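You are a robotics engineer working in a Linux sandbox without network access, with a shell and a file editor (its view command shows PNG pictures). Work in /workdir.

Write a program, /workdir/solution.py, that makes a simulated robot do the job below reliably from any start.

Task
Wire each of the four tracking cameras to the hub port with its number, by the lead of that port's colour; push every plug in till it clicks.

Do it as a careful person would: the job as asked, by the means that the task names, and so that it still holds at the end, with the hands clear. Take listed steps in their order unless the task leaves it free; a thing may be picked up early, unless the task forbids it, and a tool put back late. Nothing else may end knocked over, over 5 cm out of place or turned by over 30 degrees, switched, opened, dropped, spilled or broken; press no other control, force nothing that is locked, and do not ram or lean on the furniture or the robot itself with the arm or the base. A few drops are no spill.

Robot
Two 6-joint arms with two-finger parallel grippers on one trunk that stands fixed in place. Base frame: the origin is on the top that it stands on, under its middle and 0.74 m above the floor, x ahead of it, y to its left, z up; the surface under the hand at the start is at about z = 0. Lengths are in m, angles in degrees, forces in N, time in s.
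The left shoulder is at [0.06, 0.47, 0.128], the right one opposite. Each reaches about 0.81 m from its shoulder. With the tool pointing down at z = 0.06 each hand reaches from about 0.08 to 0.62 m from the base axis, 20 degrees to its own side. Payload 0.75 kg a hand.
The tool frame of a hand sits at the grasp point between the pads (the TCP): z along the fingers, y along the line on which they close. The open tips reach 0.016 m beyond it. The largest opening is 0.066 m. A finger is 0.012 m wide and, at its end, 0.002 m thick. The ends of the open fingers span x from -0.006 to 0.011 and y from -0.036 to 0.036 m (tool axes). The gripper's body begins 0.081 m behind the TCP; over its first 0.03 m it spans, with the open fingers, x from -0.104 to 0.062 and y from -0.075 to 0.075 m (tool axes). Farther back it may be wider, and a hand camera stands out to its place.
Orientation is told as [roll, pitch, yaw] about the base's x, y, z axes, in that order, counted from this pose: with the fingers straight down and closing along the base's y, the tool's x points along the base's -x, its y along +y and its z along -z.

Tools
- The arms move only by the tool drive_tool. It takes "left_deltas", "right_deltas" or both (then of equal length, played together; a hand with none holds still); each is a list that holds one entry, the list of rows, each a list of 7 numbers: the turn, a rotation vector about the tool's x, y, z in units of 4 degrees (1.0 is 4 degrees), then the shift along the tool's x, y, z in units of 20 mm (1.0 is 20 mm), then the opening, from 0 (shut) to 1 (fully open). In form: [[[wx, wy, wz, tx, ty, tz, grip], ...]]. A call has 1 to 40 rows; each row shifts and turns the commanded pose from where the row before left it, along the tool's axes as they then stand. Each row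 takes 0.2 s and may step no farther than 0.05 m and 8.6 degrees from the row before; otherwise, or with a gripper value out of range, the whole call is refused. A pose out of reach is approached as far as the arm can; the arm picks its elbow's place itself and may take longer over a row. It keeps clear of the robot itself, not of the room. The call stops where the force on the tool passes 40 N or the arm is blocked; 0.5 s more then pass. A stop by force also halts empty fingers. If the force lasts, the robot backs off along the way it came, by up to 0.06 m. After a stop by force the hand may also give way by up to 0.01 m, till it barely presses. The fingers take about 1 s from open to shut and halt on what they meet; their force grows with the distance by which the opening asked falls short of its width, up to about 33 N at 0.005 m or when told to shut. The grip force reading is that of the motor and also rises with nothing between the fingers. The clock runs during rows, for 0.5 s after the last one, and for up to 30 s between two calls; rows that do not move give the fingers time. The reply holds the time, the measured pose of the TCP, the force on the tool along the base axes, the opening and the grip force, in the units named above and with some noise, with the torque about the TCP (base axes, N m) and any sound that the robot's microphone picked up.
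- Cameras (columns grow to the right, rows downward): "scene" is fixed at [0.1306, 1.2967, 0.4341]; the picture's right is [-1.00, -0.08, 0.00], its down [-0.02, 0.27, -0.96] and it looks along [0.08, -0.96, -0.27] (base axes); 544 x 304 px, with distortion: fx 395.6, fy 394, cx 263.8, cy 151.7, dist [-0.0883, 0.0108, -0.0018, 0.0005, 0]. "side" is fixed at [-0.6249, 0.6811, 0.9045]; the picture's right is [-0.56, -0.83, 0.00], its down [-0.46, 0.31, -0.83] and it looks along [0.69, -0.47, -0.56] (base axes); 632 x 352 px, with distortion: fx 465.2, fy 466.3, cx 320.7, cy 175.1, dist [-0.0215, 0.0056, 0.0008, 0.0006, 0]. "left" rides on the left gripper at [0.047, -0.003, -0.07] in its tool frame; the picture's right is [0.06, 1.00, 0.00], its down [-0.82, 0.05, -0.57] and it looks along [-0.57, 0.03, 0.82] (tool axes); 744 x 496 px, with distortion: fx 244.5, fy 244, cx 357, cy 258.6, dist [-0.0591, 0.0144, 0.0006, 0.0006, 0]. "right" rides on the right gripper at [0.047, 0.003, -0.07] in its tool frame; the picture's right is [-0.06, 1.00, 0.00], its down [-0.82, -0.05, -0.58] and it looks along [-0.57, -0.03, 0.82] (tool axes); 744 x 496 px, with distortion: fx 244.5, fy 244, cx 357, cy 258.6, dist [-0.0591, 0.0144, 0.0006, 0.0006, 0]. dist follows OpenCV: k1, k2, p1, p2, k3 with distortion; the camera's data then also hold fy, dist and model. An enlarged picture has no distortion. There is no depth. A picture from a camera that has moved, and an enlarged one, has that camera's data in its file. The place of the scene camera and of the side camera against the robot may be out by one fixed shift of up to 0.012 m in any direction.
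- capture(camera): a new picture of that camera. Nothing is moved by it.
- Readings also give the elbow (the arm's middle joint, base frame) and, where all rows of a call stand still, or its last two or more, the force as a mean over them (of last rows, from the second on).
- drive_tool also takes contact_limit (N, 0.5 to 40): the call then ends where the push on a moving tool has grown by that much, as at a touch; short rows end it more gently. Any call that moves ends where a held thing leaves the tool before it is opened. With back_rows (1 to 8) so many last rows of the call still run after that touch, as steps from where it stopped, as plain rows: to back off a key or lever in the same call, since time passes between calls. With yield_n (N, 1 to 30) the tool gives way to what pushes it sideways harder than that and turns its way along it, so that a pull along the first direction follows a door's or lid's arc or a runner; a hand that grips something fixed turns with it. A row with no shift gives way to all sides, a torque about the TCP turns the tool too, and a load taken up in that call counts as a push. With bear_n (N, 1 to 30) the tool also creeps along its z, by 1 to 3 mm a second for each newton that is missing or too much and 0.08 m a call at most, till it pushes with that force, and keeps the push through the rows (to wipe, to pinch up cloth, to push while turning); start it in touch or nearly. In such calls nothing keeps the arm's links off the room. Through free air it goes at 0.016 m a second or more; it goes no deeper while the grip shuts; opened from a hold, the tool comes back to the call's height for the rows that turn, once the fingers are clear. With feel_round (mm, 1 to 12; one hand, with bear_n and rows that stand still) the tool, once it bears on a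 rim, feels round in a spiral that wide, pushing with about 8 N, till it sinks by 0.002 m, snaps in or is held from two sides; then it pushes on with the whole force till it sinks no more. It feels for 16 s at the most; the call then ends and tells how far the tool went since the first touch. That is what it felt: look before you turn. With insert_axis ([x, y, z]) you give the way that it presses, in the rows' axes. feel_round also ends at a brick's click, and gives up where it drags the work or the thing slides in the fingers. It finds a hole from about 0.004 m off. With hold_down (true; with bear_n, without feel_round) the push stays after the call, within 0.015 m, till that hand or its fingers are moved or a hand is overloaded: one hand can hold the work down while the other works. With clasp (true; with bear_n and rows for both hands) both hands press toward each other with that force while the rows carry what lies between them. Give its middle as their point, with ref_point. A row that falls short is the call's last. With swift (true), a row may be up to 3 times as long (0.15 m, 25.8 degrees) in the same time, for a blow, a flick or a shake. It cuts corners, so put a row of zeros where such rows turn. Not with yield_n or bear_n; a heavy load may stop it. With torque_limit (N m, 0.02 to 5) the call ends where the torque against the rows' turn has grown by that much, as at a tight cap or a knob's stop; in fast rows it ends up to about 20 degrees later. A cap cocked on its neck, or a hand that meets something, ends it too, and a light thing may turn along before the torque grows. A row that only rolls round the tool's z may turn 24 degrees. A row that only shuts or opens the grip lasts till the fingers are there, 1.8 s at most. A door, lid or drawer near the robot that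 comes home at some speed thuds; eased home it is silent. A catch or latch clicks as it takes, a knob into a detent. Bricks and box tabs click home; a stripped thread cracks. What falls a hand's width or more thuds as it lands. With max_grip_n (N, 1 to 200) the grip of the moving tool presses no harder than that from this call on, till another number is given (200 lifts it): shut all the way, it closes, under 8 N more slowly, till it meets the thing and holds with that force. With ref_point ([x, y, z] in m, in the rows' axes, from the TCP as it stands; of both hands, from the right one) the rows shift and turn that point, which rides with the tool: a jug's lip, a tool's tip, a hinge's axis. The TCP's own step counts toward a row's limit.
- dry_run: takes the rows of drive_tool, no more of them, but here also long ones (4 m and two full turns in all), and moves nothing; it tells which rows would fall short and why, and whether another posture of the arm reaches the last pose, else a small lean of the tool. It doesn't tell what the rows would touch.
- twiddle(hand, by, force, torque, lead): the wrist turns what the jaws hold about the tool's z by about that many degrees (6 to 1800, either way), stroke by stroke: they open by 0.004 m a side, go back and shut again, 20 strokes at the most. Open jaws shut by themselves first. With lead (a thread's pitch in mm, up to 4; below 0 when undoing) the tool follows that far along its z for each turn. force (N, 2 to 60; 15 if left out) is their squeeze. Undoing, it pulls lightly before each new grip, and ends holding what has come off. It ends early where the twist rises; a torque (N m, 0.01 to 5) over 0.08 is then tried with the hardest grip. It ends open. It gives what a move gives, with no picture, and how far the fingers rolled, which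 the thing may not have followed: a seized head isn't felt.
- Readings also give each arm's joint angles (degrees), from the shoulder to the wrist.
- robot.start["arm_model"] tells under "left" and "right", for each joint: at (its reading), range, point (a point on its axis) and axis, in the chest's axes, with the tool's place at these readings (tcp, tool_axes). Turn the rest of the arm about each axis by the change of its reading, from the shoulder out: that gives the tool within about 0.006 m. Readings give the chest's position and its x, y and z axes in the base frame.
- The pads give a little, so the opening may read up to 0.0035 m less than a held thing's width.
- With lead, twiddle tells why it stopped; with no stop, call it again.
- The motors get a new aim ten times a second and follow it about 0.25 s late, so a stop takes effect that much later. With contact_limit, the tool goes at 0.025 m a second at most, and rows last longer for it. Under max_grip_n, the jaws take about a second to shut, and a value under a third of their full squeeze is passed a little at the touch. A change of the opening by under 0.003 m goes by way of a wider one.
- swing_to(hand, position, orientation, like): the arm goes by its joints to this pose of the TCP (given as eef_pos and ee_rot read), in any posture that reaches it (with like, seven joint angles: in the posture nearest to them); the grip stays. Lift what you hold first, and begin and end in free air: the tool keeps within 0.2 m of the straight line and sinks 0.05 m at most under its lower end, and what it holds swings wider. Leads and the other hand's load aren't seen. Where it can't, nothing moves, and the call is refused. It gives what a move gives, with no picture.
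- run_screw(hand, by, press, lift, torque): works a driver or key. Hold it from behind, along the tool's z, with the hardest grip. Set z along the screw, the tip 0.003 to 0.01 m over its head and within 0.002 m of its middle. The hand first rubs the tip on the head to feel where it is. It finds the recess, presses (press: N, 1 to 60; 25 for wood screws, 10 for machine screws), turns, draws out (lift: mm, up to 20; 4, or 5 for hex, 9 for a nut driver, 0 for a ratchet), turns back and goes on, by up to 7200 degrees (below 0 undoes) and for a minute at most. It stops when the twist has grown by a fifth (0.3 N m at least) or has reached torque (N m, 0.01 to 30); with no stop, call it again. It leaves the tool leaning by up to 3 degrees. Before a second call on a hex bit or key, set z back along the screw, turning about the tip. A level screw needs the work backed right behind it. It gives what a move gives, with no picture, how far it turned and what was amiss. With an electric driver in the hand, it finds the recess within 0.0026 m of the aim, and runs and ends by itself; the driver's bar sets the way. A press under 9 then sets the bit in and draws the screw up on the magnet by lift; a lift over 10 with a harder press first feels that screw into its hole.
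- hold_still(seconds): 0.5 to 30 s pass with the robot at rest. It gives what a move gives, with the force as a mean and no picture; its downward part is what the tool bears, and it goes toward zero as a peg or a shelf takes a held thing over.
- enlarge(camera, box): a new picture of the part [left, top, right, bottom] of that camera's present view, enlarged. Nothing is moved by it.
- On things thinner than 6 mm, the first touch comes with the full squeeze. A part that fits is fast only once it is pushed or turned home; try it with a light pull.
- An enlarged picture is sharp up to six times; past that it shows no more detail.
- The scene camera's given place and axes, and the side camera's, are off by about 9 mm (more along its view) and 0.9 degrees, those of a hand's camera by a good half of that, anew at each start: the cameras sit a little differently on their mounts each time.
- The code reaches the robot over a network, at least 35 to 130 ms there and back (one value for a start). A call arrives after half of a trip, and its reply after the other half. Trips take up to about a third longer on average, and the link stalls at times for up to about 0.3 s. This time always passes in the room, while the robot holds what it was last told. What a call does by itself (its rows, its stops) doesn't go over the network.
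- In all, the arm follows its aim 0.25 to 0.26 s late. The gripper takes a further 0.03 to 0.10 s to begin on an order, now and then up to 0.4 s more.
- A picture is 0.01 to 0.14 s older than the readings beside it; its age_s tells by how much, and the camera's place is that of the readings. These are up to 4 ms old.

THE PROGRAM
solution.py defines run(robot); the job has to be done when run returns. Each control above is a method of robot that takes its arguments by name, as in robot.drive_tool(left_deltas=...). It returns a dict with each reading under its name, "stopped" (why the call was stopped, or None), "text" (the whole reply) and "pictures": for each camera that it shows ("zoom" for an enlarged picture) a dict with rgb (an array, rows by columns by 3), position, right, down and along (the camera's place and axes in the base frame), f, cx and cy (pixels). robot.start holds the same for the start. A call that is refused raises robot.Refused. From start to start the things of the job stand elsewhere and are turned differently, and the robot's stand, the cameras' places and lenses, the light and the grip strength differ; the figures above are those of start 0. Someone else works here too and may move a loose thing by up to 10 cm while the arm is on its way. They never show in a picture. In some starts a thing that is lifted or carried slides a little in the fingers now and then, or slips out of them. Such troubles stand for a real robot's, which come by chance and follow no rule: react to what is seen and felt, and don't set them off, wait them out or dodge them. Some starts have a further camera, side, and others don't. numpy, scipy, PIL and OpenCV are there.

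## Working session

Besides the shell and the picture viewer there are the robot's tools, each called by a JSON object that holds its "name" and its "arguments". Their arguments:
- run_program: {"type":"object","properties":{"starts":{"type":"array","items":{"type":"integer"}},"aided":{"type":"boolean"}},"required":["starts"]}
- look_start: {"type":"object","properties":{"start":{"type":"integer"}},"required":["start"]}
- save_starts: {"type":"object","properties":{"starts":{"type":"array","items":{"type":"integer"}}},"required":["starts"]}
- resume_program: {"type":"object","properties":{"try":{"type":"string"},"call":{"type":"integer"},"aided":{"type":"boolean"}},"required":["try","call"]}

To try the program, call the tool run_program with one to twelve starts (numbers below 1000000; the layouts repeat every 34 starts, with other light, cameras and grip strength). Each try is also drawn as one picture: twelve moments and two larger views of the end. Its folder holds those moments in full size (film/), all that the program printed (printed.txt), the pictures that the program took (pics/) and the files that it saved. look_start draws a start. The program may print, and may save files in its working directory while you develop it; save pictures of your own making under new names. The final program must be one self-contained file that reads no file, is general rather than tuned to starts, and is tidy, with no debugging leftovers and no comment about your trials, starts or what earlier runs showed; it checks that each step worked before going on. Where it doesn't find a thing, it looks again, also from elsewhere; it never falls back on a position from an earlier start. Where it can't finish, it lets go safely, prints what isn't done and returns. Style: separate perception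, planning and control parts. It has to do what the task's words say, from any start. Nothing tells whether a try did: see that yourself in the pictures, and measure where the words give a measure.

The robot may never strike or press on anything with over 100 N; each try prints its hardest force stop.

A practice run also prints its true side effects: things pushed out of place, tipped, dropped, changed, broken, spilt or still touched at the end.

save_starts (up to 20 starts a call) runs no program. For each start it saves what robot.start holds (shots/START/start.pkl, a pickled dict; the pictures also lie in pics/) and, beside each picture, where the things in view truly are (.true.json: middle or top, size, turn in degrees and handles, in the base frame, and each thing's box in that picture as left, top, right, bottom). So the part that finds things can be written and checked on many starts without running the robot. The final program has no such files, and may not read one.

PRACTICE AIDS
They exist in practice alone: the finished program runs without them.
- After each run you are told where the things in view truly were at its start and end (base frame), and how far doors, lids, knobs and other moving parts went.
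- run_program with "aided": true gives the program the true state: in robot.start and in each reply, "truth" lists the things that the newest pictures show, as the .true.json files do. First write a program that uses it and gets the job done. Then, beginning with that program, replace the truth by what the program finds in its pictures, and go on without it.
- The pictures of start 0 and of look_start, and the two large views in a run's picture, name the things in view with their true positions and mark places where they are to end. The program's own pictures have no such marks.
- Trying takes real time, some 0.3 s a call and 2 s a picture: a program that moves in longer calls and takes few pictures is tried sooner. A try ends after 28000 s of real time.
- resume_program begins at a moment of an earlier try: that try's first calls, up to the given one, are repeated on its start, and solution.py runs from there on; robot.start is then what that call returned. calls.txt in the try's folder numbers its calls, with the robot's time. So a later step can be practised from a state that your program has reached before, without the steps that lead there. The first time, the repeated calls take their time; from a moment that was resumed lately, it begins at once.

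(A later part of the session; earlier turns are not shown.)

```bash
cd /workdir && cat src/k_hand.py src/p_job.py
```

```text
# ======================================================================== control

FULL_OPENING = 0.066
PAD_GIVE = 0.0017       # the most by which a held plug reads narrower than it is
SAG = np.array([0.0, 0.0, 0.007])
TRAVEL_HEIGHT, CARRY_HEIGHT = 0.15, 0.08


class Hand:
    """One arm with its gripper and camera.

    The joints are soft, so every move is commanded as a step from the measured pose.
    """

    def __init__(self, robot, name):
        self.robot, self.name = robot, name
        self.side = 1.0 if name == "left" else -1.0
        self.arm = ArmModel(robot.start, name)
        self.gains = white_balance(robot.start["pictures"][name])
        self.grip = 1.0
        self.clicks = 0
        self.read(robot.start)
        self.aimed_turn = self.tool[:3, :3]
        # The camera in the tool frame: as the readings have it, and as it really sits.
        self.told_mount = inverse(self.tool) @ View(robot.start["pictures"][name], self.gains).pose
        self.mount = self.told_mount

    def read(self, reply):
        self.reply = reply
        self.tool = pose(reply[self.name + "_eef_pos"],
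                         rot("xyz", reply[self.name + "_ee_rot"]) @ TOOL_DOWN)
        self.opening = reply[self.name + "_opening"]
        self.listen(reply)

    def listen(self, reply):
        """Count the sounds of a plug's catch taking."""
        self.clicks += len(re.findall("snap|click", str(reply.get("heard"))))

    def holds(self):
        return self.grip == 0 and self.opening > 0.008

    def look(self, around=None, width=None):
        """A new picture: the whole view, or `width` pixels round a point, enlarged."""
        if around is None:
            reply = self.robot.capture(camera=self.name)
        else:
            whole = View(self.robot.start["pictures"][self.name], self.gains)
            whole.place(self.tool @ self.mount)
            size = np.array([whole.width, whole.height])
            box = size * width / whole.width
            corner = np.clip(whole.project(around) - box / 2, 0, size - box)
            reply = self.robot.enlarge(camera=self.name,
                                       box=[int(v) for v in (*corner, *(corner + box))])
        self.listen(reply)
        view = View(reply["pictures"][self.name if around is None else "zoom"], self.gains)
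        self.tool = view.pose @ inverse(self.told_mount)
        view.place(self.tool @ self.mount)
        return view

    def calibrate(self, view):
        """Find how the camera sits from where it sees the fingertips; True if it saw them well."""
        seen_at, share = fit_fingers(view, self.tool, self.opening)
        if share < 0.7:
            return False
        self.mount = inverse(seen_at) @ view.pose
        view.place(self.tool @ self.mount)
        return True

    def swing(self, tool):
        """Go by the joints to a pose in free air, into the elbow-up posture."""
        angles = Rotation.from_matrix(tool[:3, :3] @ TOOL_DOWN).as_euler("xyz", degrees=True)
        self.read(self.robot.swing_to(hand=self.name, position=(tool[:3, 3] + SAG).tolist(),
                                      orientation=angles.tolist(),
                                      like=self.arm.posture(tool).tolist()))
        self.aimed_turn = tool[:3, :3]

    def drive(self, rows, **options):
        """Play rows; True unless they were stopped."""
        rows = [[float(v) for v in (*row, self.grip)] for row in rows]
        for first in range(0, len(rows), 40):
            self.read(self.robot.drive_tool(**{self.name + "_deltas": [rows[first:first + 40]]},
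                                            **options))
            if self.reply["stopped"]:
                self.aimed_turn = self.tool[:3, :3]
                return False
        return True

    def rows(self, tools):
        """The rows that lead from pose to pose, and the commanded turn after them."""
        rows, last, turn = [], self.tool, self.aimed_turn
        for new in tools:
            spin = new[:3, :3] @ last[:3, :3].T
            rows.append(np.r_[turn.T @ turn_vector(spin) / 4, turn.T @ (new - last)[:3, 3] / 0.02])
            turn, last = spin @ turn, new
        return rows, turn

    def move(self, *tools, step=0.04, rest=1, **options):
        """Go through poses; True if the tool has come near the last one."""
        way = [new for last, goal in zip((self.tool, *tools), tools)
               for new in self.arm.between(last, goal, step, 7.0)]
        rows, self.aimed_turn = self.rows(way)
        done = self.drive(rows + [np.zeros(6)] * rest, **options)
        if turn_between(self.tool, pose(turn=self.aimed_turn)) > 10:
            self.aimed_turn = self.tool[:3, :3]
        return done and distance(self.tool, tools[-1]) < 0.025

    def sweep(self, goal):
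        """Go through free air to a pose that is turned far from the present one."""
        return self.move(*self.arm.arc(np.array(self.reply[self.name + "_joint angles"]), goal))

    def could_go(self, tools):
        """Whether the robot would let the hand travel to the first pose and on through the rest."""
        way = self.arm.route(self.tool, tools[0], TRAVEL_HEIGHT)
        way = way[:-2:3] + way[-2:] + tools[1:]
        rows = [[float(v) for v in (*row, self.grip)] for row in self.rows(way)[0]]
        reply = self.robot.dry_run(**{self.name + "_deltas": [rows]})
        self.listen(reply)
        short = re.search(r"fall short: rows? ([0-9, ]+)", reply["text"])
        return not short or max(map(int, re.findall(r"[0-9]+", short[1]))) <= len(way) - len(tools)

    def travel(self, goal):
        """Take the empty hand over everything to a pose."""
        goal = self.arm.drawn_in(goal)
        if distance(self.tool, goal) < 0.04 and turn_between(self.tool, goal) < 15:
            return self.move(goal)
        return self.move(*self.arm.route(self.tool, goal, TRAVEL_HEIGHT))

    def carry(self, goal, rail):
        """Take a plug to a pose, low down and well in front of the rail."""
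        return self.move(*self.arm.route(self.tool, goal, CARRY_HEIGHT, rail.keep_off)) and self.holds()

    def bear(self, way, force, rows, **options):
        """Creep along a direction for so many rows' time, until pushing with a force."""
        return self.drive([np.zeros(6)] * rows, bear_n=force,
                          insert_axis=(self.aimed_turn.T @ way).tolist(), **options)

    def lower(self, tool):
        """Go slowly down to a pose, or until the hand touches something."""
        self.move(tool, step=0.004, rest=0, contact_limit=12)

    def set_opening(self, opening):
        self.grip = float(np.clip(opening / FULL_OPENING, 0, 1))
        self.drive([np.zeros(6)])

    def back_away(self, length=0.05):
        """Draw the fingers back and up."""
        return self.move(shifted(self.tool, length * unit(UP - self.tool[:3, 2])), step=0.02, rest=0)

    def park(self):
        goal = pose((0.25, 0.42 * self.side, 0.22), tool_turn(0, 10))
        if self.tool[2, 2] > -0.65 and self.tool[2, 3] > 0.08:
            self.sweep(goal)
        if distance(self.tool, goal) > 0.05 and not self.travel(goal):
            self.move(shifted(self.tool, max(0.2 - self.tool[2, 3], 0) * UP))
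            self.swing(goal)


# ======================================================================== job

MOST_TRIES = 30         # of taking or moving a plug, for each socket
MOST_FUMBLES = 4        # vain tries in a row at taking a plug, before it is moved by its lead
MOST_PULLS = 5          # at a lead, before its plug is taken even with another lead across it
MOST_SEARCHES = 10
MOST_ROUNDS = 6         # of wiring and checking
SEATED_GAP = 0.0016     # the most that a plug which is home is seen to stand out


class Job:
    def __init__(self, robot):
        self.robot = robot
        self.hands = {name: Hand(robot, name) for name in HANDS}
        self.rail = self.planner = None
        self.plugs, self.loose = [], []

    def use(self, name):
        """A hand, with the other one out of its way."""
        for hand in self.hands.values():
            if hand.name != name:
                hand.park()
        return self.hands[name]

    def get_ready(self):
        """Bring both arms into their working posture and find how their cameras sit."""
        for hand in self.hands.values():
            hand.swing(pose((0.13, 0.3 * hand.side, 0.26), tool_turn(0, 0)))
        for hand in self.hands.values():
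            for x, y, pitch in ((0.13, 0.3, 0), (0.17, 0.24, -10), (0.2, 0.3, -15)):
                hand.move(pose((x, y * hand.side, 0.26), tool_turn(0, pitch)))
                if hand.calibrate(hand.look()):
                    break

    def scan_rail(self, hand, x, y):
        """The camera's place and the empty sockets that it sees, looking ahead from a place."""
        least = 0.17 if abs(y) < 0.3 else 0.26
        hand.travel(pose((max(x, least), y, 0.17), tool_turn(0, 36)))
        view = hand.look()
        faces = [pose((face, view.eye[1], 0.036), rot("z", yaw)) for yaw in (-7, 7)
                 for face in view.eye[0] + np.arange(0.1, 0.42, 0.02)]
        return view.eye, find_sockets(view, faces, 0.42, 0.05)

    def find_rail(self):
        """Look along the rail until both sockets of every colour are known."""
        pictures, blind = [], itertools.cycle((0.19, 0.32, 0.26, 0.38))
        for y in (0.22, 0.36, 0.08, 0.46, 0.28, 0.14, 0.0):
            for name, hand in self.hands.items():
                x = self.rail.face_x(y * hand.side) - 0.14 if self.rail else next(blind)
                eye, finds = self.scan_rail(hand if y == 0.22 else self.use(name), x, y * hand.side)
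                if finds:
                    pictures.append((eye, finds))
                    self.rail = Rail(pictures)
            if self.rail and len(self.rail.sockets) == 2 * len(COLOURS):
                break
        if self.rail:
            self.planner = Planner(self.rail, [hand.arm for hand in self.hands.values()],
                                   lambda arm, tools: self.use(arm.name).could_go(tools))

    def missing(self):
        """The colours of which fewer plugs have been seen clearly than sockets are empty."""
        return [colour for colour in COLOURS
                if sum(p.colour == colour and p.score > 0.82 for p in self.plugs)
                < sum(not s.filled for s in self.rail.of(colour))]

    def note(self, plugs):
        """Add plugs to those known; of two sightings of one plug the clearer is kept."""
        known, self.plugs = self.plugs + plugs, []
        for plug in sorted(known, key=lambda plug: -plug.score):
            if all(p.colour != plug.colour or distance(p.pose, plug.pose) > 0.06 for p in self.plugs):
                self.plugs.append(plug)

    def look_for_plugs(self, hand, x, y):
        room, missing = self.planner.room, self.missing()
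        table = map_round(look_down(hand, room, x, y), np.array([x, y, BODY[2] / 2]), 0.28)
        self.note(loose_plugs(table, self.rail, missing) + hidden_plugs(table, room, missing))

    def search(self, offset):
        """Look over the table strip by strip until no plug is missing."""
        for y, first in ((0.3, 0.1), (0.08, 0.1), (0.5, 0.18)):
            for name, hand in self.hands.items():
                last = self.rail.face_x(y * hand.side) - 0.07
                for x in np.linspace(last, first, int(np.ceil(abs(last - first) / 0.14)) + 1):
                    if self.missing():
                        self.look_for_plugs(self.use(name), x + offset, (y - offset) * hand.side)

    def take(self, hand, socket, plug, grasp, room):
        """Take a plug as planned; False if it has to be planned anew."""
        planned_for, was_covered = plug.pose, bool(plug.covers)
        careful = socket.pulls < MOST_PULLS
        hand.grip = grasp.opening / FULL_OPENING
        hand.travel(grasp.tool(plug.pose, HOVER))
        socket.fumbles += 1
        if not sight_plug(hand.look(), self.rail, plug, 0.13):
            self.plugs.remove(plug)
            self.look_for_plugs(hand, *planned_for[:2, 3])
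            return False
        if plug.covers and careful:
            socket.fumbles = MOST_FUMBLES * was_covered
            return False
        if (distance(planned_for, plug.pose) > 0.045 or on_side(plug.pose) != on_side(planned_for)
                or abs(wrap(heading(plug.pose) - heading(planned_for))) > 25
                or not self.planner.feasible(hand.arm, grasp, plug.pose, room=room)
                or not self.planner.allowed(hand.arm, grasp, plug.pose, 0.003)):
            return False
        if not (close_in(hand, self.rail, plug, grasp) and grip_plug(hand, plug, grasp)):
            return False
        alone = not careful or lift_alone(hand, plug, grasp)
        socket.fumbles = 0 if alone else MOST_FUMBLES
        return alone

    def put_down(self, hand, plug, grasp, spot, socket, other_end):
        """Carry a plug to a place and set it down where no other lead lies."""
        release = grasp.released()
        if hand.carry(release.tool(spot, 0.055), self.rail):
            clutter = map_round(hand.look(), spot[:3, 3], 0.1).clutter(plug.colour)
            free = self.planner.spot(hand.arm, grasp, plug.pose, socket, other_end, spot, clutter)
            spot = spot if free is None else free
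            hand.move(release.tool(spot, 0.04), rest=0)
            plug.pose, plug.covers = spot, []
        else:
            plug.pose = pose((*hand.tool[:2, 3], spot[2, 3]), spot[:3, :3])
        if hand.holds():
            set_down(hand, release.tool(plug.pose))

    def pull_out(self, socket, plug):
        """Draw a plug that can't be taken where it lies into the open by its lead."""
        socket.fumbles, socket.pulls = 0, socket.pulls + 1
        place = np.r_[plug.pose[:2, 3], np.clip(plug.pose[2, 3], 0, BODY[2] / 2)]
        hand = self.use("left" if place[1] > 0 else "right")
        table = map_round(look_down(hand, self.planner.room, *place[:2]), place, 0.25)
        plan = self.planner.pull(plug.pose, table.pieces_behind(plug.colour, plug.pose),
                                 table.clutter(plug.colour), socket.pulls)
        if plan is not None:
            arm, grasp, piece, step = plan
            hand = self.use(arm.name)
            if pull_lead(hand, plug.colour, piece, grasp, step):
                self.plugs.remove(plug)
                self.look_for_plugs(hand, *(place + step)[:2])
        if plug.hidden and plug in self.plugs:
            self.plugs.remove(plug)

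    def move_plug(self, socket, plug, other_end):
        """Bring a plug to where it can be taken straight to its socket."""
        plan = self.planner.shift(plug.pose, socket, other_end)
        if plan is None:
            self.pull_out(socket, plug)
            return
        arm, grasp, spot = plan
        hand = self.use(arm.name)
        room = min(self.planner.clearance(arm, grasp, plug.pose) - 0.012, 0.006)
        if self.take(hand, socket, plug, grasp, room):
            self.put_down(hand, plug, grasp, spot, socket, other_end)

    def deliver(self, hand, socket, plug, grasp, other_end):
        """Plug in what a hand holds, or else put it down before its socket."""
        socket.filled = plug_in(hand, self.rail, socket, grasp)
        if hand.holds():
            spot = seated(socket.level(hand.name), CARRY_GAP)
            spot[2, 3] = resting_height(plug.pose)
            self.put_down(hand, plug, grasp, spot, socket, other_end)
        else:
            self.plugs.remove(plug)

    def knows(self, arm, socket, pitch):
        """Whether a hand has measured a socket; if not, it does so now."""
        if arm.name in socket.close:
            return True
        socket.tries -= sight_socket(self.use(arm.name), socket, pitch)
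        return False

    def pass_on(self, socket, plug, plan, other_end):
        """Set a plug upright by a hand-over and plug it in."""
        socket.fumbles += 1
        giver, taker = self.use(plan.giver.name), self.hands[plan.taker.name]
        if hand_over(giver, taker, self.rail, plug, plan):
            socket.fumbles = 0
            self.deliver(taker, socket, plug, plan.grasp, other_end)

    def work_on(self, socket, plug, other_end):
        """One step toward filling a socket: measure it, move its plug within reach, or plug in."""
        socket.tries += 1
        for other in self.rail.sockets:
            other.secured = False
        fresh = socket.fumbles < MOST_FUMBLES - 1
        if plug.hidden or socket.fumbles >= MOST_FUMBLES:
            self.pull_out(socket, plug)
        elif fresh and on_side(plug.pose) and (plan := self.planner.handover(plug.pose, socket)):
            if self.knows(plan.taker, socket, plan.grasp.pitch):
                self.pass_on(socket, plug, plan, other_end)
        elif fresh and (plan := self.planner.direct(plug.pose, socket)):
            arm, grasp = plan
            hand = self.use(arm.name)
            if self.knows(arm, socket, grasp.pitch) and self.take(hand, socket, plug, grasp, 0.008):
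                self.deliver(hand, socket, plug, grasp, other_end)
        else:
            self.move_plug(socket, plug, other_end)

    def wire(self):
        """Work until every socket is filled or has had its tries."""
        searches = 0
        while any(not s.filled and s.tries < MOST_TRIES for s in self.rail.sockets):
            task = self.planner.next_task(self.plugs, MOST_TRIES)
            if task is not None:
                self.work_on(*task)
            elif searches < MOST_SEARCHES:
                self.search((0, 0.04, -0.03)[searches % 3])
                searches += 1
            else:
                return

    def doubtful(self):
        """The sockets whose plugs are not seen to be home, nor have just been pushed again."""
        sockets = []
        for socket in sorted(self.rail.sockets, key=lambda s: (s.pushed_by or "", s.rough[1, 3])):
            if socket.filled:
                gap = sight_seat(self.use(socket.pushed_by), socket)
                if not (socket.secured if gap is None else gap < SEATED_GAP):
                    sockets.append(socket)
        return sockets

    def secure(self, socket):
        """Push a plug once more, or note that it has come out."""
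        socket.filled = socket.secured = push_again(self.use(socket.pushed_by), socket)
        socket.pushes += 1

    def do(self):
        self.get_ready()
        self.find_rail()
        for _ in range(MOST_ROUNDS if self.rail else 0):
            self.wire()
            self.loose = self.doubtful()
            if not self.loose:
                break
            for socket in self.loose:
                self.secure(socket)

    def finish(self):
        """Let go safely, take the hands clear and tell what is not done."""
        for hand in self.hands.values():
            if hand.holds():
                set_down(hand, shifted(hand.tool, (0.012 - hand.tool[2, 3]) * UP))
            hand.grip = 1.0
            hand.park()
        for colour in COLOURS:
            filled = sum(s.filled for s in self.rail.of(colour)) if self.rail else 0
            if filled < 2:
                print(f"Not done: the {colour} lead has {filled} of its 2 plugs in.")
        for socket in self.loose:
            print(f"Not sure: a {socket.colour} plug was not seen to be all the way in.")


def run(robot):
    job = Job(robot)
    try:
        job.do()
    except robot.Refused as refusal:
        print("Stopped, as the robot refused a call:", refusal)
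    job.finish()
```

```bash
cd /workdir && cat src/f_reach.py src/g_room.py; cat dbg.py; cat mkres.py
```

```text
# ======================================================================== planning

TOOL_DOWN = np.diag([-1.0, 1.0, -1.0])
UP = np.array([0.0, 0.0, 1.0])


def tool_turn(yaw, pitch, roll=0.0):
    """A tool that faces `yaw`, its fingers leaning forward by `pitch` and left by `roll`."""
    return Rotation.from_euler("ZXY", (yaw, roll, -pitch), degrees=True).as_matrix() @ TOOL_DOWN


def tool_angles(tool):
    yaw, roll, pitch = Rotation.from_matrix(tool[:3, :3] @ TOOL_DOWN).as_euler("ZXY", degrees=True)
    return np.array([yaw, -pitch, roll])


class ArmModel:
    """Which poses an arm reaches with its elbow up and room to spare in every joint."""

    JOINTS = [0, 1, 3, 4, 5, 6]
    SPARE_REACH, SPARE_ANGLE, LEAST_WRIST_BEND = 0.022, 6.0, 18.0

    def __init__(self, start, name):
        self.name = name
        model = start["arm_model"][name]
        chest = pose(start["chest position"], np.array(start["chest axes"]).T)
        self.at, self.limits = np.array(model["at"]), np.array(model["range"])
        self.points = apply(chest, model["point"])
        self.axes = unit(np.array(model["axis"]) @ chest[:3, :3].T)
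        self.tool = chest @ pose(model["tcp"], np.array(model["tool_axes"]).T)
        self.shoulder, elbow, wrist = self.points[[1, 3, 5]]
        self.wrist = apply(inverse(self.tool), wrist)
        self.reach = (np.linalg.norm(elbow - self.shoulder) + np.linalg.norm(wrist - elbow)
                      - self.SPARE_REACH)

    def forward(self, joints):
        """The tool's pose at these joint angles, and its Jacobian."""
        chain, axes, points = np.eye(4), [], []
        for j in self.JOINTS:
            axes.append(chain[:3, :3] @ self.axes[j])
            points.append(apply(chain, self.points[j]))
            turn = cv2.Rodrigues(self.axes[j] * np.radians(joints[j] - self.at[j]))[0]
            chain = chain @ pose(self.points[j] - turn @ self.points[j], turn)
        tool = chain @ self.tool
        return tool, np.vstack([np.cross(axes, tool[:3, 3] - points).T, np.transpose(axes)])

    def bearing(self, tool):
        way = apply(tool, self.wrist) - self.shoulder
        return float(np.degrees(np.arctan2(way[1], way[0])))

    def angles(self, tool):
        """Yaw, pitch and roll of a tool, the yaw counted so that the last joint does not wrap."""
        angles, bearing = tool_angles(tool), self.bearing(tool)
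        angles[0] = bearing + wrap(angles[0] - bearing)
        return angles

    def spare_reach(self, tool):
        return self.reach - np.linalg.norm(apply(tool, self.wrist) - self.shoulder)

    def posture(self, tool):
        """Joint angles that give this tool pose, or None."""
        if self.spare_reach(tool) < 0:
            return None
        sense, bearing = self.axes[0, 2], self.bearing(tool)
        joints = np.array([sense * bearing, 0, 0, 100, 0, 70,
                           sense * wrap(bearing - tool_angles(tool)[0])], float)
        for _ in range(25):
            reached, jacobian = self.forward(joints)
            error = np.r_[(tool - reached)[:3, 3],
                          np.radians(turn_vector(tool[:3, :3] @ reached[:3, :3].T))]
            if np.linalg.norm(error) < 1e-3:
                room = np.minimum(joints - self.limits[:, 0], self.limits[:, 1] - joints)
                fits = room[self.JOINTS].min() > self.SPARE_ANGLE and joints[3] > 30
                return joints if fits and joints[5] > self.LEAST_WRIST_BEND else None
            step = np.linalg.solve(jacobian.T @ jacobian + 1e-5 * np.eye(6), jacobian.T @ error)
            joints[self.JOINTS] += np.degrees(step * min(1.0, 0.5 / np.abs(step).max()))
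        return None

    def reaches(self, *tools, spare=0.0):
        return (all(self.spare_reach(tool) >= spare for tool in tools)
                and all(self.posture(tool) is not None for tool in tools))

    def drawn_in(self, tool):
        """A pose moved level toward the shoulder, if need be, until it is within reach."""
        way = unit((self.shoulder - apply(tool, self.wrist)) * (1, 1, 0))
        for _ in range(40):
            if self.spare_reach(tool) < 0:
                tool = shifted(tool, 0.005 * way)
        return tool

    def between(self, start, end, step, turn):
        """Poses evenly spaced along the straight way from `start`, ending at `end`."""
        angles = self.angles(start), self.angles(end)
        count = max(1, int(np.ceil(max(distance(start, end) / step,
                                       np.linalg.norm(angles[1] - angles[0]) / turn))))
        return [pose(place, tool_turn(*turns)) for place, turns in
                zip(np.linspace(start[:3, 3], end[:3, 3], count + 1), np.linspace(*angles, count + 1))][1:]

    def arc(self, joints, goal):
        """Poses on the way to `goal` when all joints turn evenly from these angles."""
        end = self.posture(goal)
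        if end is None:
            return [goal]
        way = [self.forward(angles)[0]
               for angles in np.linspace(joints, end, int(np.abs(end - joints).max() / 6) + 2)]
        lowest = min(way[0][2, 3], goal[2, 3])
        return [shifted(tool, max(lowest - tool[2, 3], 0) * UP) for tool in way[1:-1]] + [goal]

    def route(self, start, goal, height, keep_off=None):
        """Poses that rise to `height`, cross over round the arm's own foot and sink to `goal`.

        `keep_off` moves a pose of the crossing away from the rail.
        """
        ends = [shifted(tool, max(height - tool[2, 3], 0) * UP) for tool in (start, goal)]
        radii = [min(0.23, np.linalg.norm((tool[:3, 3] - self.shoulder)[:2])) for tool in ends]
        if keep_off is not None:
            ends = [keep_off(tool) for tool in ends]
        crossing = ends[:1] + self.between(*ends, 0.036, 6.5)
        way = []
        for i, tool in enumerate(crossing):
            radius = min(0.23, radii[0] + 0.025 * i, radii[1] + 0.025 * (len(crossing) - 1 - i))
            out = (tool[:3, 3] - self.shoulder) * (1, 1, 0)
            way.append(self.drawn_in(shifted(tool, max(radius - np.linalg.norm(out), 0) * unit(out))))
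        return way + [goal]


# ------------------------------------------------------------------------ the things on the table

class Socket:
    """A socket: where it roughly is, and where each hand has seen it from close by."""

    def __init__(self, colour, rough):
        self.colour, self.rough = colour, rough
        self.close = {}
        self.filled = self.secured = False
        self.pushed_by = self.pushed_at = None
        self.tries = self.fumbles = self.pulls = self.pushes = 0

    def level(self, name):
        """Its pose for a hand, upright and square to the rail."""
        return pose(self.close.get(name, self.rough)[:3, 3], self.rough[:3, :3])


class Plug:
    """A loose plug as last seen; a hidden one is known only by its lead running out of sight."""

    def __init__(self, colour, place, score, hidden=False):
        self.colour, self.pose, self.score, self.hidden = colour, place, score, hidden
        self.covers, self.crowded = [], False


class Rail:
    """The row of cameras and the hub, put together from pictures of their sockets."""

    def __init__(self, pictures):
        """`pictures` holds, for each picture, its camera's place and its (colour, pose) finds."""
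        groups = [np.array([socket[:3, 3] for _, socket in finds]) for _, finds in pictures]
        spread = np.vstack([group - group.mean(axis=0) for group in groups])
        slope = spread[:, 0] @ spread[:, 1] / (spread[:, 1] @ spread[:, 1] + 1e-3)
        turn = rot("z", -np.degrees(np.arctan(slope)))
        self.frame = pose(np.vstack(groups).mean(axis=0), turn)
        self.sockets = []
        for _, colour, place in sorted((np.linalg.norm(socket[:3, 3] - eye), colour, tuple(socket[:3, 3]))
                                       for eye, finds in pictures for colour, socket in finds):
            known = self.of(colour)
            if len(known) < 2 and all(abs(s.rough[1, 3] - place[1]) > 0.07 for s in known):
                self.sockets.append(Socket(colour, pose(place, turn)))

    def of(self, colour):
        return sorted((s for s in self.sockets if s.colour == colour), key=lambda s: s.rough[1, 3])

    def gap(self, points):
        """How far points lie in front of the sockets."""
        return -apply(inverse(self.frame), points)[..., 0]

    def face_x(self, y):
        origin, normal = self.frame[:3, 3], self.frame[:3, 0]
        return origin[0] - (y - origin[1]) * normal[1] / normal[0]

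    def keep_off(self, tool):
        return shifted(tool, -max(CARRY_GAP - self.gap(tool[:3, 3]), 0) * self.frame[:3, 0])


def gripper_points(opening):
    """Points on the outside of the gripper, in the tool frame."""
    half = opening / 2
    sections = np.array([(-0.003, 0.008, half + 0.003, 0.0165), (-0.015, 0.015, half + 0.018, -0.015),
                         (-0.028, 0.025, half + 0.034, -0.045)])
    sections = np.vstack([np.linspace(a, b, 4) for a, b in zip(sections, sections[1:])]
                         + [[(-0.022, 0.022, 0.075, z) for z in (-0.078, -0.1)],
                            [(-0.104, -0.06, 0.024, z) for z in (-0.081, -0.125)],
                            [(0.04, 0.062, 0.02, -0.06), (-0.04, 0.04, 0.04, -0.16)]])
    return np.array([(x, y, z) for front, back, side, z in sections
                     for x in np.linspace(front, back, 3) for y in np.linspace(-side, side, 5)])


class Room:
    """What a gripper has to keep clear of: the rail, plugs already in, and the robot's own body."""

    ELBOW_ROOM = 0.235      # from a foot's axis; farther out the body is in no grasp's way

    def __init__(self, rail, arms):
        self.rail = rail
        self.feet = np.array([arm.shoulder[:2] for arm in arms])
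        self.posts = [(np.zeros(2), 0.04, 0.6)]
        for foot in self.feet:
            self.posts += [(foot, 0.105, 0.011), (foot, 0.085, 0.15)]

    def foot_distance(self, places):
        return np.linalg.norm(np.asarray(places)[..., None, :2] - self.feet, axis=-1).min(axis=-1)

    def body_distance(self, places):
        """How far places are from the axis of a foot, or from the slimmer trunk between them."""
        trunk = np.linalg.norm(np.asarray(places)[..., :2], axis=-1) + 0.045
        return np.minimum(self.foot_distance(places), trunk)

    def openness(self, places):
        """How far places lie within the part of the table where plugs are easy to take."""
        return np.minimum(self.body_distance(places) - self.ELBOW_ROOM,
                          self.rail.gap(places) - CARRY_GAP + 0.01)

    def toward_body(self, place):
        axes = np.vstack([self.feet, (0, 0)]) - place[:2]
        return unit([*axes[np.argmin(np.linalg.norm(axes, axis=1))], 0])

    def clearance(self, name, tool, opening):
        points = apply(tool, gripper_points(opening))
        gaps = [np.maximum(np.linalg.norm(points[:, :2] - middle, axis=1) - radius, points[:, 2] - top)
                for middle, radius, top in self.posts]
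        for socket in self.rail.sockets:
            local = apply(inverse(socket.level(name)), points)
            boxes = [((0.05, 0, 0.015), (0.05, 0.075, 0.06))]
            if socket.filled:
                boxes.append(((-0.03, 0, 0), (0.03, 0.009, 0.008)))
            gaps += [np.max(np.abs(local - middle) - half, axis=1) for middle, half in boxes]
        return float(np.min(gaps))




# ---- development only
import pickle as _pk, functools as _ft, traceback as _tb, time as _tm
_LOG=[]; _T=[]; _NOW=[0.0]; _CALL=[0]
def D(T): return '%s %s'%(np.round(T[:3,3]*1000,1).tolist(),np.round(Rotation.from_matrix(T[:3,:3]).as_euler('xyz',degrees=True),0).astype(int).tolist())
def say(*a): _T.append('%5.0f c%-3d '%(_NOW[0],_CALL[0])+' '.join(str(x) for x in a))
def keep(tag,**kw):
    for k,v in kw.items():
        if isinstance(v,View):
            kw[k]=dict(pose=v.pose,n=getattr(v,'n',None),hand=getattr(v,'hand',None))
    _LOG.append((tag,kw))
def dump():
    _pk.dump(_LOG,open('log.pkl','wb')); open('trace.txt','w').write('\n'.join(_T)+'\n')
def after(owner,name):
    def deco(f):
        g=getattr(owner,name) if owner else globals()[name]
        def w(*a,**k):
            r=g(*a,**k); f(r,*a,**k); return r
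        if owner: setattr(owner,name,w)
        else: globals()[name]=w
    return deco
def G(g): return 'grasp(%d,%d,%d)'%(g.yaw,g.pitch,g.roll)
_N=[0]; _STAT={}
def stat(k): _STAT[k]=_STAT.get(k,0)+1
@after(Hand,'look')
def _(v,h,*a,**k):
    _CALL[0]+=1; v.n=_N[0]; v.hand=h.name; _N[0]+=1; keep('look',view=v,tool=h.tool,opening=h.opening)
@after(Hand,'read')
def _(r,h,reply):
    _NOW[0]=reply['time']; _CALL[0]+=('arm_model' not in reply)
    extra=[l for l in reply['text'].split('\n') if not l.startswith(('left_','right_','chest','time','left joints','right joints','stops so far'))]
    t=' | '.join(extra)
    t=re.sub(r'the force on the tool changed by as much.*','LIMIT',t); t=re.sub(r'\(the readings are from.*','',t); t=t.replace('hand out of reach, approached as far as the arm can','OUT')
    if extra and 'arm_model' not in reply: say('    !',h.name,t[:200])
    if 'OUT' in t: stat('out')
    if 'passed its limit' in t or 'blocked' in t: stat('forcestop')
@after(Hand,'move')
def _(r,h,*tools,**k):
    if not r and 'contact_limit' not in k: say('    ! move short',h.name,D(h.tool),'wanted',D(tools[-1])); stat('short')
@after(Hand,'calibrate')
def _(r,h,v): say('calib',h.name,r,D(inverse(h.told_mount)@h.mount))
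@after(None,'find_sockets')
def _(r,v,*a,**k):
    say('  sockets #%d'%v.n,[(c[0],int(T[0,3]*1000),int(T[1,3]*1000),int(T[2,3]*1000)) for c,T in r])
    for c,T in r: keep('socket',view=v,socket=T)
@after(None,'loose_plugs')
def _(r,t,*a):
    say('  loose #%d'%t.view.n,[(p.colour[0],round(float(p.score),2),int(p.pose[0,3]*1000),int(p.pose[1,3]*1000),int(heading(p.pose))) for p in r])
@after(None,'measure_lying')
def _(r,v,c,g,w): keep('plug',view=v,plug=r[0],colour=c,guess=g,kind='lying'); say('  lying #%d'%v.n,c,D(r[0]),round(r[1],2))
@after(None,'leads_across')
def _(r,v,c,p,ahead):
    if r: say('    covered' if ahead>0.02 else '    TRAPPED #%d'%v.n,r); stat('covered' if ahead>0.02 else 'trapped')
    if ahead<0.02: keep('plug',view=v,plug=p,colour=c,guess=p,kind='lifted')
@after(None,'measure_held')
def _(r,v,c,g):
    keep('plug',view=v,plug=g if r is None else r,colour=c,guess=g,kind='held')
    if r is None: say('  held NOT FOUND #%d'%v.n); stat('heldfail')
    else: say('  held #%d change'%v.n,D(inverse(g)@r))
@after(Entry,'sight_mouth')
def _(r,e,v):
    keep('socket',view=v,socket=e.seen)
    say('  sight True off',np.round(e.offset()*1000,1).tolist(),'sock',D(e.seen),'held',D(e.held))
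@after(Entry,'line_up')
def _(r,e):
    if not r: say('  lined False'); stat('badhold')
@after(None,'measure_socket')
def _(r,v,c,g,h): say('  msock #%d'%v.n,None if r is None else np.round((inverse(g)@r)[:3,3]*1000,1).tolist())
_enter0=Entry.enter
def _enter1(e,aim):
    h=e.hand; offs=[]; mv=h.move
    def m(*a,**k):
        r=mv(*a,**k); offs.append(np.round(e.offset()*1000,1).tolist()); return r
    h.move=m
    try: r=_enter0(e,aim)
    finally: del h.move
    say('  enter',r,len(offs),*offs[-5:]); r or stat('touch'); return r
Entry.enter=_enter1
@after(Job,'find_rail')
def _(r,j): say('RAIL',D(j.rail.frame))
@after(Hand,'bear')
def _(r,h,way,f,*a,**k): say('  bear',f,h.clicks,h.reply[h.name+'_wrist_force'],'spare',int(1000*h.arm.spare_reach(h.tool)))
@after(Entry,'push_home')
def _(r,e):
    say('  home',r,np.round(e.offset()*1000,1).tolist())
    stat('in' if r else 'miss')
@after(None,'seen_empty')
def _(r,v,c,s,slack):
    if slack<0.02 and r is not None: say('  STILL EMPTY'); stat('notsit')
@after(Hand,'could_go')
def _(r,h,tools): _CALL[0]+=1; None
@after(Planner,'pull')
def _(r,pl,plug,pieces,cl,n): say(' pull',len(pieces),None if r is None else (r[0].name,G(r[1]),D(r[2]),np.round(r[3],2).tolist())); stat('pull')
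@after(None,'pull_lead')
def _(r,*a):
    say('  pulled',r)
    if not r: stat('pullfail')
@after(None,'sight_piece')
def _(r,v,c,p): say('  piece #%d'%v.n,None if r is None else D(r))
@after(None,'measure_seat')
def _(r,v,c,g):
    keep('seat',view=v,socket=g,colour=c); say('SEAT #%d'%v.n,c,int(g[1,3]*1000),None if r is None else round(r*1000,1))
    if r is None: stat('seatunseen')
    elif r>=SEATED_GAP: stat('seatgap')
@after(None,'close_in')
def _(r,h,rail,p,g): say('  closed in',r,np.round((h.tool-g.tool(p.pose,0,p.crowded))[:3,3]*1000,1).tolist())
@after(None,'close_in')
def _(r,*a): r or stat('closefail')
@after(Hand,'set_opening')
def _(r,h,o):
    if o==0: say('  shut',h.opening)
@after(None,'grip_plug')
def _(r,h,p,g):
    if not r: say('  GRIP FAILED'); stat('gripfail')
@after(None,'set_down')
def _(r,h,t): say('  set down',D(t)); stat('down')
@after(Planner,'shift')
def _(r,pl,plug,*a): say(' shift',None if r is None else (r[0].name,G(r[1]),D(r[2])))
@after(Planner,'next_task')
def _(r,pl,*a):
    if r: say('TASK',r[0].colour,'socket y',int(r[0].rough[1,3]*1000),'plug',D(r[1].pose),'gap',int(1000*pl.rail.gap(r[1].pose[:3,3])),'tries',r[0].tries,'hidden'*r[1].hidden)
@after(Job,'search')
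def _(r,j,o): say('SEARCHED',j.missing()); stat('search')
@after(None,'push_again')
def _(r,h,s): say('PUSHED AGAIN',s.colour,r,h.clicks); stat('again')
@after(Hand,'listen')
def _(r,h,reply):
    if reply.get('heard') and 'snap' not in str(reply['heard']): stat(str(reply['heard']))
@after(Planner,'handover')
def _(r,pl,plug,s): say(' handover',None if r is None else (r.giver.name,G(r.lift),'spread',int(r.spread(plug)),D(r.meeting)))
@after(None,'measure_hanging')
def _(r,v,c,g):
    keep('plug',view=v,plug=g if r is None else r,colour=c,guess=g,kind='hanging'); say('  hanging #%d'%v.n,None if r is None else D(inverse(g)@r))
@after(None,'hand_over')
def _(r,*a): say('  HANDED',r); stat('handed' if r else 'handfail')
_take=Job.take
def _take2(j,h,s,p,g,room):
    say(' take',h.name,G(g),'clear',round(1000*j.planner.clearance(h.arm,g,p.pose))); stat('take'); return _take(j,h,s,p,g,room)
Job.take=_take2
_run=run
def run(robot):
    try: _run(robot)
    except Exception: say(_tb.format_exc()); print(_tb.format_exc()[-600:])
    finally: print(_STAT); dump()
# mkres.py start 'filled list of (colour,index)' only_colour  -> solution.py that carries on from a resumed moment
import sys,pickle,json,os,re,glob,numpy as np
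run,filled,only=sys.argv[1],sys.argv[2],sys.argv[3]
n=int(run.split('start')[1])
seen={}
for l in open(f'runs/{run}/trace.txt'):
    m=re.search(r'sockets #\d+ (\[.*\])',l)
    if m and float(l.split()[0])<45:
        for c,x,y,z in eval(m[1]): seen.setdefault(c,[]).append((x,y,z))
socks=[]
for c,name in zip('rygb',("red","yellow","green","blue")):
    P=np.array(seen[c],float); mid=(P[:,1].max()+P[:,1].min())/2
    for part in (P[P[:,1]<mid],P[P[:,1]>=mid]): socks.append((name,(part.mean(axis=0)/1000).round(4).tolist()))
code=f'''
class _Proxy:
    def __init__(s,r,st): s._r,s.start=r,st
    def __getattr__(s,k): return getattr(s._r,k)
def _run(robot):
    job=Job(_Proxy(robot,_pk.load(open('/workdir/shots/{n}/start.pkl','rb'))))
    now=robot.hold_still(seconds=0.5)
    for h in job.hands.values():
        h.read(now); h.aimed_turn=h.tool[:3,:3]
    for h in job.hands.values():
        h.grip=1.0; h.park(); h.move(h.tool); h.calibrate(h.look())
    job.rail=Rail([(np.array([0.2,0,0.2]),[(c,pose(p)) for c,p in {socks}])])
    for c in COLOURS:
        for i,s in enumerate(job.rail.of(c)):
            s.filled=c[0]+str(i) in {filled.split(',')}
            if not s.filled and c[0] not in '{only}': s.tries=99
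    job.planner=Planner(job.rail,[h.arm for h in job.hands.values()],lambda arm,tools: job.use(arm.name).could_go(tools))
    job.missing=lambda m=job.missing: [c for c in m() if c[0] in '{only}']
    global MOST_TRIES; MOST_TRIES=int({sys.argv[4] if len(sys.argv)>4 else 6})
    job.wire(); job.finish()
'''
open('xres.py','w').write(open('dbg.py').read()+code)
os.system('python3 mk.py xres.py'); print(socks)
```

```bash
cd /workdir && cat tr.sh; ./tr.sh 029_start24 560 720 190 | grep -vE 'sight|msock|loose|    !' | head -70
```

```text
#!/bin/bash
# tr.sh run from to
awk -v a=${2:-0} -v b=${3:-99999} '$1>=a && $1<=b' runs/$1/trace.txt | grep -v -e 'loose #' -e 'held #.*change' | sed 's/ sock \[.*held/ held/; s/^ *//; s/  */ /g; s/, /,/g; s/stops so far[^|]*| //' | cut -c1-${4:-170}
566 c411 piece #101 [276.6,27.4,-1.1] [0,0,2]
568 c413 piece #102 [278.9,25.9,-1.1] [0,0,6]
574 c418 ! left stopped in row 5 (left hand): LIMIT
575 c419 shut 0.004
578 c420 ! left heard: pop
584 c425 set down [227.0,115.7,24.6] [179,-11,5]
584 c425 pulled True
590 c427 TASK green socket y -13 plug [271.9,109.6,7.5] [0,0,7] gap 100 tries 4 
594 c429 sockets #104 [('g',379,-7,37)]
594 c430 TASK green socket y -13 plug [271.9,109.6,7.5] [0,0,7] gap 100 tries 4 
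594 c430 take left grasp(0,25,0) clear 41
597 c432 lying #106 green [271.9,106.3,8.0] [3,-2,7] 0.56
601 c434 lying #107 green [271.6,104.7,8.0] [3,-2,7] 0.56
606 c437 closed in True [0.4,-1.3,-0.9]
608 c438 shut 0.0158
609 c440 TRAPPED #108 ['red']
615 c445 set down [265.5,104.0,24.3] [-180,25,-173]
615 c445 TASK green socket y -13 plug [271.6,104.7,8.0] [3,-2,7] gap 101 tries 5 
617 c447 pull 0 None
617 c447 TASK green socket y -13 plug [271.6,104.7,8.0] [3,-2,7] gap 101 tries 6 
617 c447 take left grasp(0,25,0) clear 40
620 c449 lying #110 green [273.1,111.3,7.4] [3,-2,10] 0.89
622 c451 lying #111 green [271.6,108.5,7.6] [2,-2,10] 0.84
626 c454 closed in True [1.2,-0.8,-1.0]
628 c455 shut 0.016
646 c474 enter True 10 [-3.7,0.6,-0.7] [-2.2,-0.3,1.3] [0.3,-0.8,1.7] [2.1,0.2,-1.4] [2.9,-0.0,-1.4]
650 c475 ! left the left tool went since the first touch: [0.006,-0.0001,0.0002] | heard: snap | stopped in row 2 (left hand): it sank and bears again,or is held from two sides; the commande
650 c475 bear 16 5 [-2.0,6.3,-1.2] spare 39
650 c475 home True [12.9,0.1,-2.2]
653 c478 sockets #116 []
653 c478 TASK blue socket y -63 plug [200.5,362.4,7.5] [0,0,170] gap 177 tries 1 
653 c480 shift ('left','grasp(180,10,0)','[160.0,180.0,7.5] [0,0,114]')
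653 c480 take left grasp(180,10,0) clear 17
658 c482 lying #117 blue [212.1,363.7,9.8] [-6,11,161] 0.81
658 c483 TASK blue socket y -63 plug [212.1,363.7,9.8] [-6,11,161] gap 166 tries 2 
658 c484 shift ('left','grasp(0,25,15)','[220.0,180.0,7.5] [0,0,53]')
658 c484 take left grasp(0,25,15) clear 17
667 c486 lying #118 blue [197.9,363.7,5.8] [-2,-1,161] 0.85
667 c486 TASK blue socket y -63 plug [197.9,363.7,5.8] [-2,-1,161] gap 180 tries 3 
667 c491 shift ('left','grasp(180,-10,0)','[120.0,200.0,5.8] [0,0,108]')
667 c491 take left grasp(180,-10,0) clear 36
678 c493 lying #119 blue [207.6,362.6,5.9] [3,5,161] 0.88
680 c496 lying #120 blue [207.3,361.9,6.4] [4,3,161] 0.72
686 c499 ! left stopped in row 3 (left hand): LIMIT
686 c499 closed in True [0.2,0.9,-0.5]
687 c500 shut 0.0158
698 c510 set down [120.6,198.2,17.1] [180,-10,108]
698 c510 TASK blue socket y -63 plug [120.0,200.0,6.4] [0,0,108] gap 254 tries 4 
702 c511 take right grasp(0,31,0) clear 83
707 c513 lying #123 blue [90.8,223.2,16.0] [-8,-3,151] 0.71
707 c513 TASK blue socket y -63 plug [90.8,223.2,16.0] [-8,-3,151] gap 284 tries 5 
707 c513 shift ('left','grasp(180,25,0)','[140.0,180.0,7.5] [0,0,50]')
716 c514 take left grasp(180,25,0) clear 61
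720 c516 lying #124 blue [102.4,214.9,7.3] [-7,3,148] 0.75
```

```bash
cd /workdir && ./tr.sh 029_start24 95 260 220 | grep -vE 'sight|msock|loose|enter|bear|held' | head -90
```

```text
95 c58 home True [14.7,1.5,-1.4]
98 c61 sockets #20 []
98 c61 TASK yellow socket y 42 plug [320.7,335.5,7.5] [0,0,86] gap 56 tries 0 
98 c61 shift ('left','grasp(-90,28,0)','[260.0,180.0,7.5] [0,0,86]')
101 c62 take left grasp(-90,28,0) clear 29
104 c64 lying #21 yellow [307.5,243.6,2.3] [-3,0,71] 0.69
104 c64 TASK yellow socket y 42 plug [307.5,243.6,2.3] [-3,0,71] gap 68 tries 1 
110 c66 sockets #22 [('y',378,41,36)]
110 c67 TASK yellow socket y 42 plug [307.5,243.6,2.3] [-3,0,71] gap 68 tries 1 
110 c67 take left grasp(0,25,-9) clear 18
114 c69 lying #24 yellow [311.2,242.9,8.9] [2,-3,74] 0.9
117 c71 lying #25 yellow [310.4,241.4,9.6] [1,-2,73] 0.9
121 c74 closed in True [1.2,-0.1,-1.5]
122 c75 shut 0.0158
144 c92 home True [13.1,0.2,-1.6]
147 c95 sockets #30 []
147 c95 TASK blue socket y -200 plug [159.9,-445.6,7.5] [0,0,-101] gap 200 tries 0 
147 c95 shift None
153 c99 pull 31 ('right','grasp(180,25,-15)','[182.5,-387.6,3.0] [0,0,85]',[0.0,0.17,0.0])
159 c101 piece #32 [175.5,-386.4,3.0] [0,0,90]
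161 c103 piece #33 [175.5,-387.4,3.0] [0,0,90]
165 c106 ! right stopped in row 3 (right hand): LIMIT
166 c107 shut 0.0
172 c113 ! right stopped in row 3 (right hand): LIMIT
173 c114 shut 0.0
176 c116 pulled False
176 c116 TASK blue socket y -200 plug [159.9,-445.6,7.5] [0,0,-101] gap 200 tries 1 
176 c116 shift None
181 c119 pull 35 ('right','grasp(180,25,-15)','[180.9,-379.6,3.0] [0,0,90]',[0.05,0.18,0.0])
187 c121 piece #35 [173.1,-378.2,3.0] [0,0,89]
189 c123 piece #36 [174.5,-379.9,3.0] [0,0,87]
193 c126 ! right stopped in row 3 (right hand): LIMIT
194 c127 shut 0.0
200 c133 ! right stopped in row 3 (right hand): LIMIT
202 c134 shut 0.0
204 c136 pulled False
204 c136 TASK blue socket y -200 plug [159.9,-445.6,7.5] [0,0,-101] gap 200 tries 2 
204 c136 shift None
210 c139 pull 30 ('right','grasp(180,25,-15)','[177.3,-379.5,3.0] [0,0,88]',[0.05,0.18,0.0])
215 c141 piece #38 [171.4,-378.3,3.0] [0,0,88]
218 c143 piece #39 [172.0,-378.6,3.0] [0,0,86]
221 c146 ! right stopped in row 3 (right hand): LIMIT
223 c147 shut 0.0
228 c153 ! right stopped in row 3 (right hand): LIMIT
230 c154 shut 0.0032
239 c160 set down [233.8,-189.9,24.1] [-165,24,92]
239 c160 pulled True
244 c162 TASK blue socket y -200 plug [202.5,-273.9,7.5] [0,0,-107] gap 161 tries 3 
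248 c164 sockets #41 [('b',370,-198,30)]
248 c165 TASK blue socket y -200 plug [202.5,-273.9,7.5] [0,0,-107] gap 161 tries 3 
248 c165 take right grasp(0,19,0) clear 54
254 c167 lying #43 blue [206.6,-279.7,-7.3] [11,-11,-106] 0.49
254 c167 covered ['yellow']
254 c167 TASK blue socket y -200 plug [206.6,-279.7,-7.3] [11,-11,-106] gap 157 tries 4 
254 c167 take right grasp(0,25,-9) clear 41
259 c169 lying #44 blue [206.2,-279.9,1.5] [-2,0,-106] 0.65
259 c169 covered ['yellow']
259 c169 TASK blue socket y -200 plug [206.2,-279.9,1.5] [-2,0,-106] gap 158 tries 5 
```

```bash
cd /workdir && grep -nE 'passed its limit|blocked' runs/029_start24/trace.txt runs/029_start25/trace.txt | cut -c1-230 | head -20; grep -E 'TASK blue socket y -200' runs/029_start24/trace.txt | tail -22 | cut -c1-120 | head -4; awk '$2=="c587"{f=1} f' runs/029_start24/trace.txt | grep -vE 'sight|msock|loose|    !' | head -32 | cut -c1-170
```

```text
runs/029_start24/trace.txt:113:  276 c178     ! right stopped in row 3 (right hand): the force on the tool passed its limit at 47 N 
runs/029_start24/trace.txt:136:  340 c242     ! left stopped in row 1 (left hand): the force on the tool passed its limit at 47 N 
runs/029_start24/trace.txt:138:  342 c243     ! left stopped in row 2 (left hand): the force on the tool passed its limit at 48 N 
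runs/029_start24/trace.txt:140:  343 c244     ! left stopped in row 1 (left hand): the force on the tool passed its limit at 52 N 
runs/029_start24/trace.txt:142:  346 c247     ! left stopped in row 1 (left hand): the force on the tool passed its limit at 62 N 
runs/029_start24/trace.txt:144:  347 c248     ! left stopped in row 2 (left hand): the force on the tool passed its limit at 53 N 
runs/029_start24/trace.txt:146:  348 c249     ! left stopped in row 1 (left hand): the force on the tool passed its limit at 60 N 
runs/029_start25/trace.txt:133:  278 c248     ! left stopped in row 3 (left hand): the force on the tool passed its limit at 49 N 
runs/029_start25/trace.txt:147:  307 c275     ! left stopped in row 2 (left hand): the force on the tool passed its limit at 45 N 
runs/029_start25/trace.txt:157:  332 c301     ! left stopped in row 2 (left hand): the force on the tool passed its limit at 49 N 
runs/029_start25/trace.txt:167:  358 c324     ! left stopped in row 2 (left hand): the force on the tool passed its limit at 47 N 
runs/029_start25/trace.txt:177:  382 c345     ! left stopped in row 1 (left hand): the force on the tool passed its limit at 42 N 
runs/029_start25/trace.txt:199:  432 c394     ! left stopped in row 2 (left hand): the force on the tool passed its limit at 46 N 
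runs/029_start25/trace.txt:253:  544 c498     ! left the left tool went since the first touch: [0.0063, -0.0003, -0.0005] | heard: snap | stopped in row 2 (left hand): the force on the tool passed its limit at 40 N 
  754 c535 TASK blue socket y -200 plug [220.4, -142.4, 3.2] [-3, 1, -112] gap 146 tries 8 
  762 c537 TASK blue socket y -200 plug [259.7, -169.4, 4.0] [-4, 0, -116] gap 106 tries 9 
  835 c587 TASK blue socket y -200 plug [220.0, -200.0, 7.1] [0, 0, -78] gap 146 tries 10 
  839 c589 TASK blue socket y -200 plug [200.6, -196.7, 5.3] [-2, -6, -138] gap 165 tries 11 
  835 c587   sockets #141 []
  835 c587 TASK blue socket y -200 plug [220.0, -200.0, 7.1] [0, 0, -78] gap 146 tries 10 
  835 c587  take right grasp(0,25,0) clear 60
  839 c589   lying #142 blue [200.6, -196.7, 5.3] [-2, -6, -138] 0.9
  839 c589 TASK blue socket y -200 plug [200.6, -196.7, 5.3] [-2, -6, -138] gap 165 tries 11 
  839 c589  shift ('right', 'grasp(180,25,0)', '[240.0, -160.0, 5.3] [0, 0, -92]')
  839 c589  take right grasp(180,25,0) clear 77
  846 c591   lying #143 blue [211.0, -195.0, 0.7] [-2, -6, -137] 0.76
  850 c593   lying #144 blue [209.4, -197.9, 7.0] [-3, -5, -138] 0.81
  854 c596   closed in True [-0.8, 1.5, 0.3]
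  855 c597   shut 0.0158
  866 c607   set down [239.8, -166.2, 19.4] [-180, 25, -92]
  866 c607 TASK blue socket y -200 plug [240.0, -160.0, 7.0] [0, 0, -92] gap 126 tries 12 
  866 c607  take right grasp(0,25,0) clear 42
  874 c609   lying #147 blue [232.0, -153.9, 5.9] [-4, -6, -129] 0.89
  874 c609 TASK blue socket y -200 plug [232.0, -153.9, 5.9] [-4, -6, -129] gap 135 tries 13 
  874 c609  shift ('right', 'grasp(180,10,0)', '[180.0, -160.0, 5.9] [0, 0, -86]')
  874 c609  take right grasp(180,10,0) clear 66
  881 c611   lying #148 blue [238.1, -152.0, 5.5] [-2, -3, -129] 0.78
  884 c613   lying #149 blue [239.4, -153.6, 7.6] [-2, -5, -130] 0.79
  889 c616   closed in True [1.2, -0.2, 0.4]
  890 c617   shut 0.016
  901 c627   set down [188.2, -162.8, 19.1] [180, 10, -86]
  901 c627 TASK blue socket y -200 plug [188.0, -160.0, 7.5] [0, 0, -86] gap 178 tries 14 
  901 c627  take right grasp(0,25,0) clear 52
  909 c629   lying #152 blue [187.1, -157.2, 6.5] [0, -6, -135] 0.91
  909 c629 TASK blue socket y -200 plug [187.1, -157.2, 6.5] [0, -6, -135] gap 179 tries 15 
  909 c629  shift ('right', 'grasp(180,25,0)', '[160.0, -200.0, 6.5] [0, 0, -91]')
  909 c629  take right grasp(180,25,0) clear 88
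  916 c631   lying #153 blue [195.8, -156.9, 2.5] [-2, -7, -135] 0.78
  920 c633   lying #154 blue [196.0, -158.7, 6.6] [-2, -5, -136] 0.81
  926 c636   closed in True [0.8, -0.1, 1.1]
```

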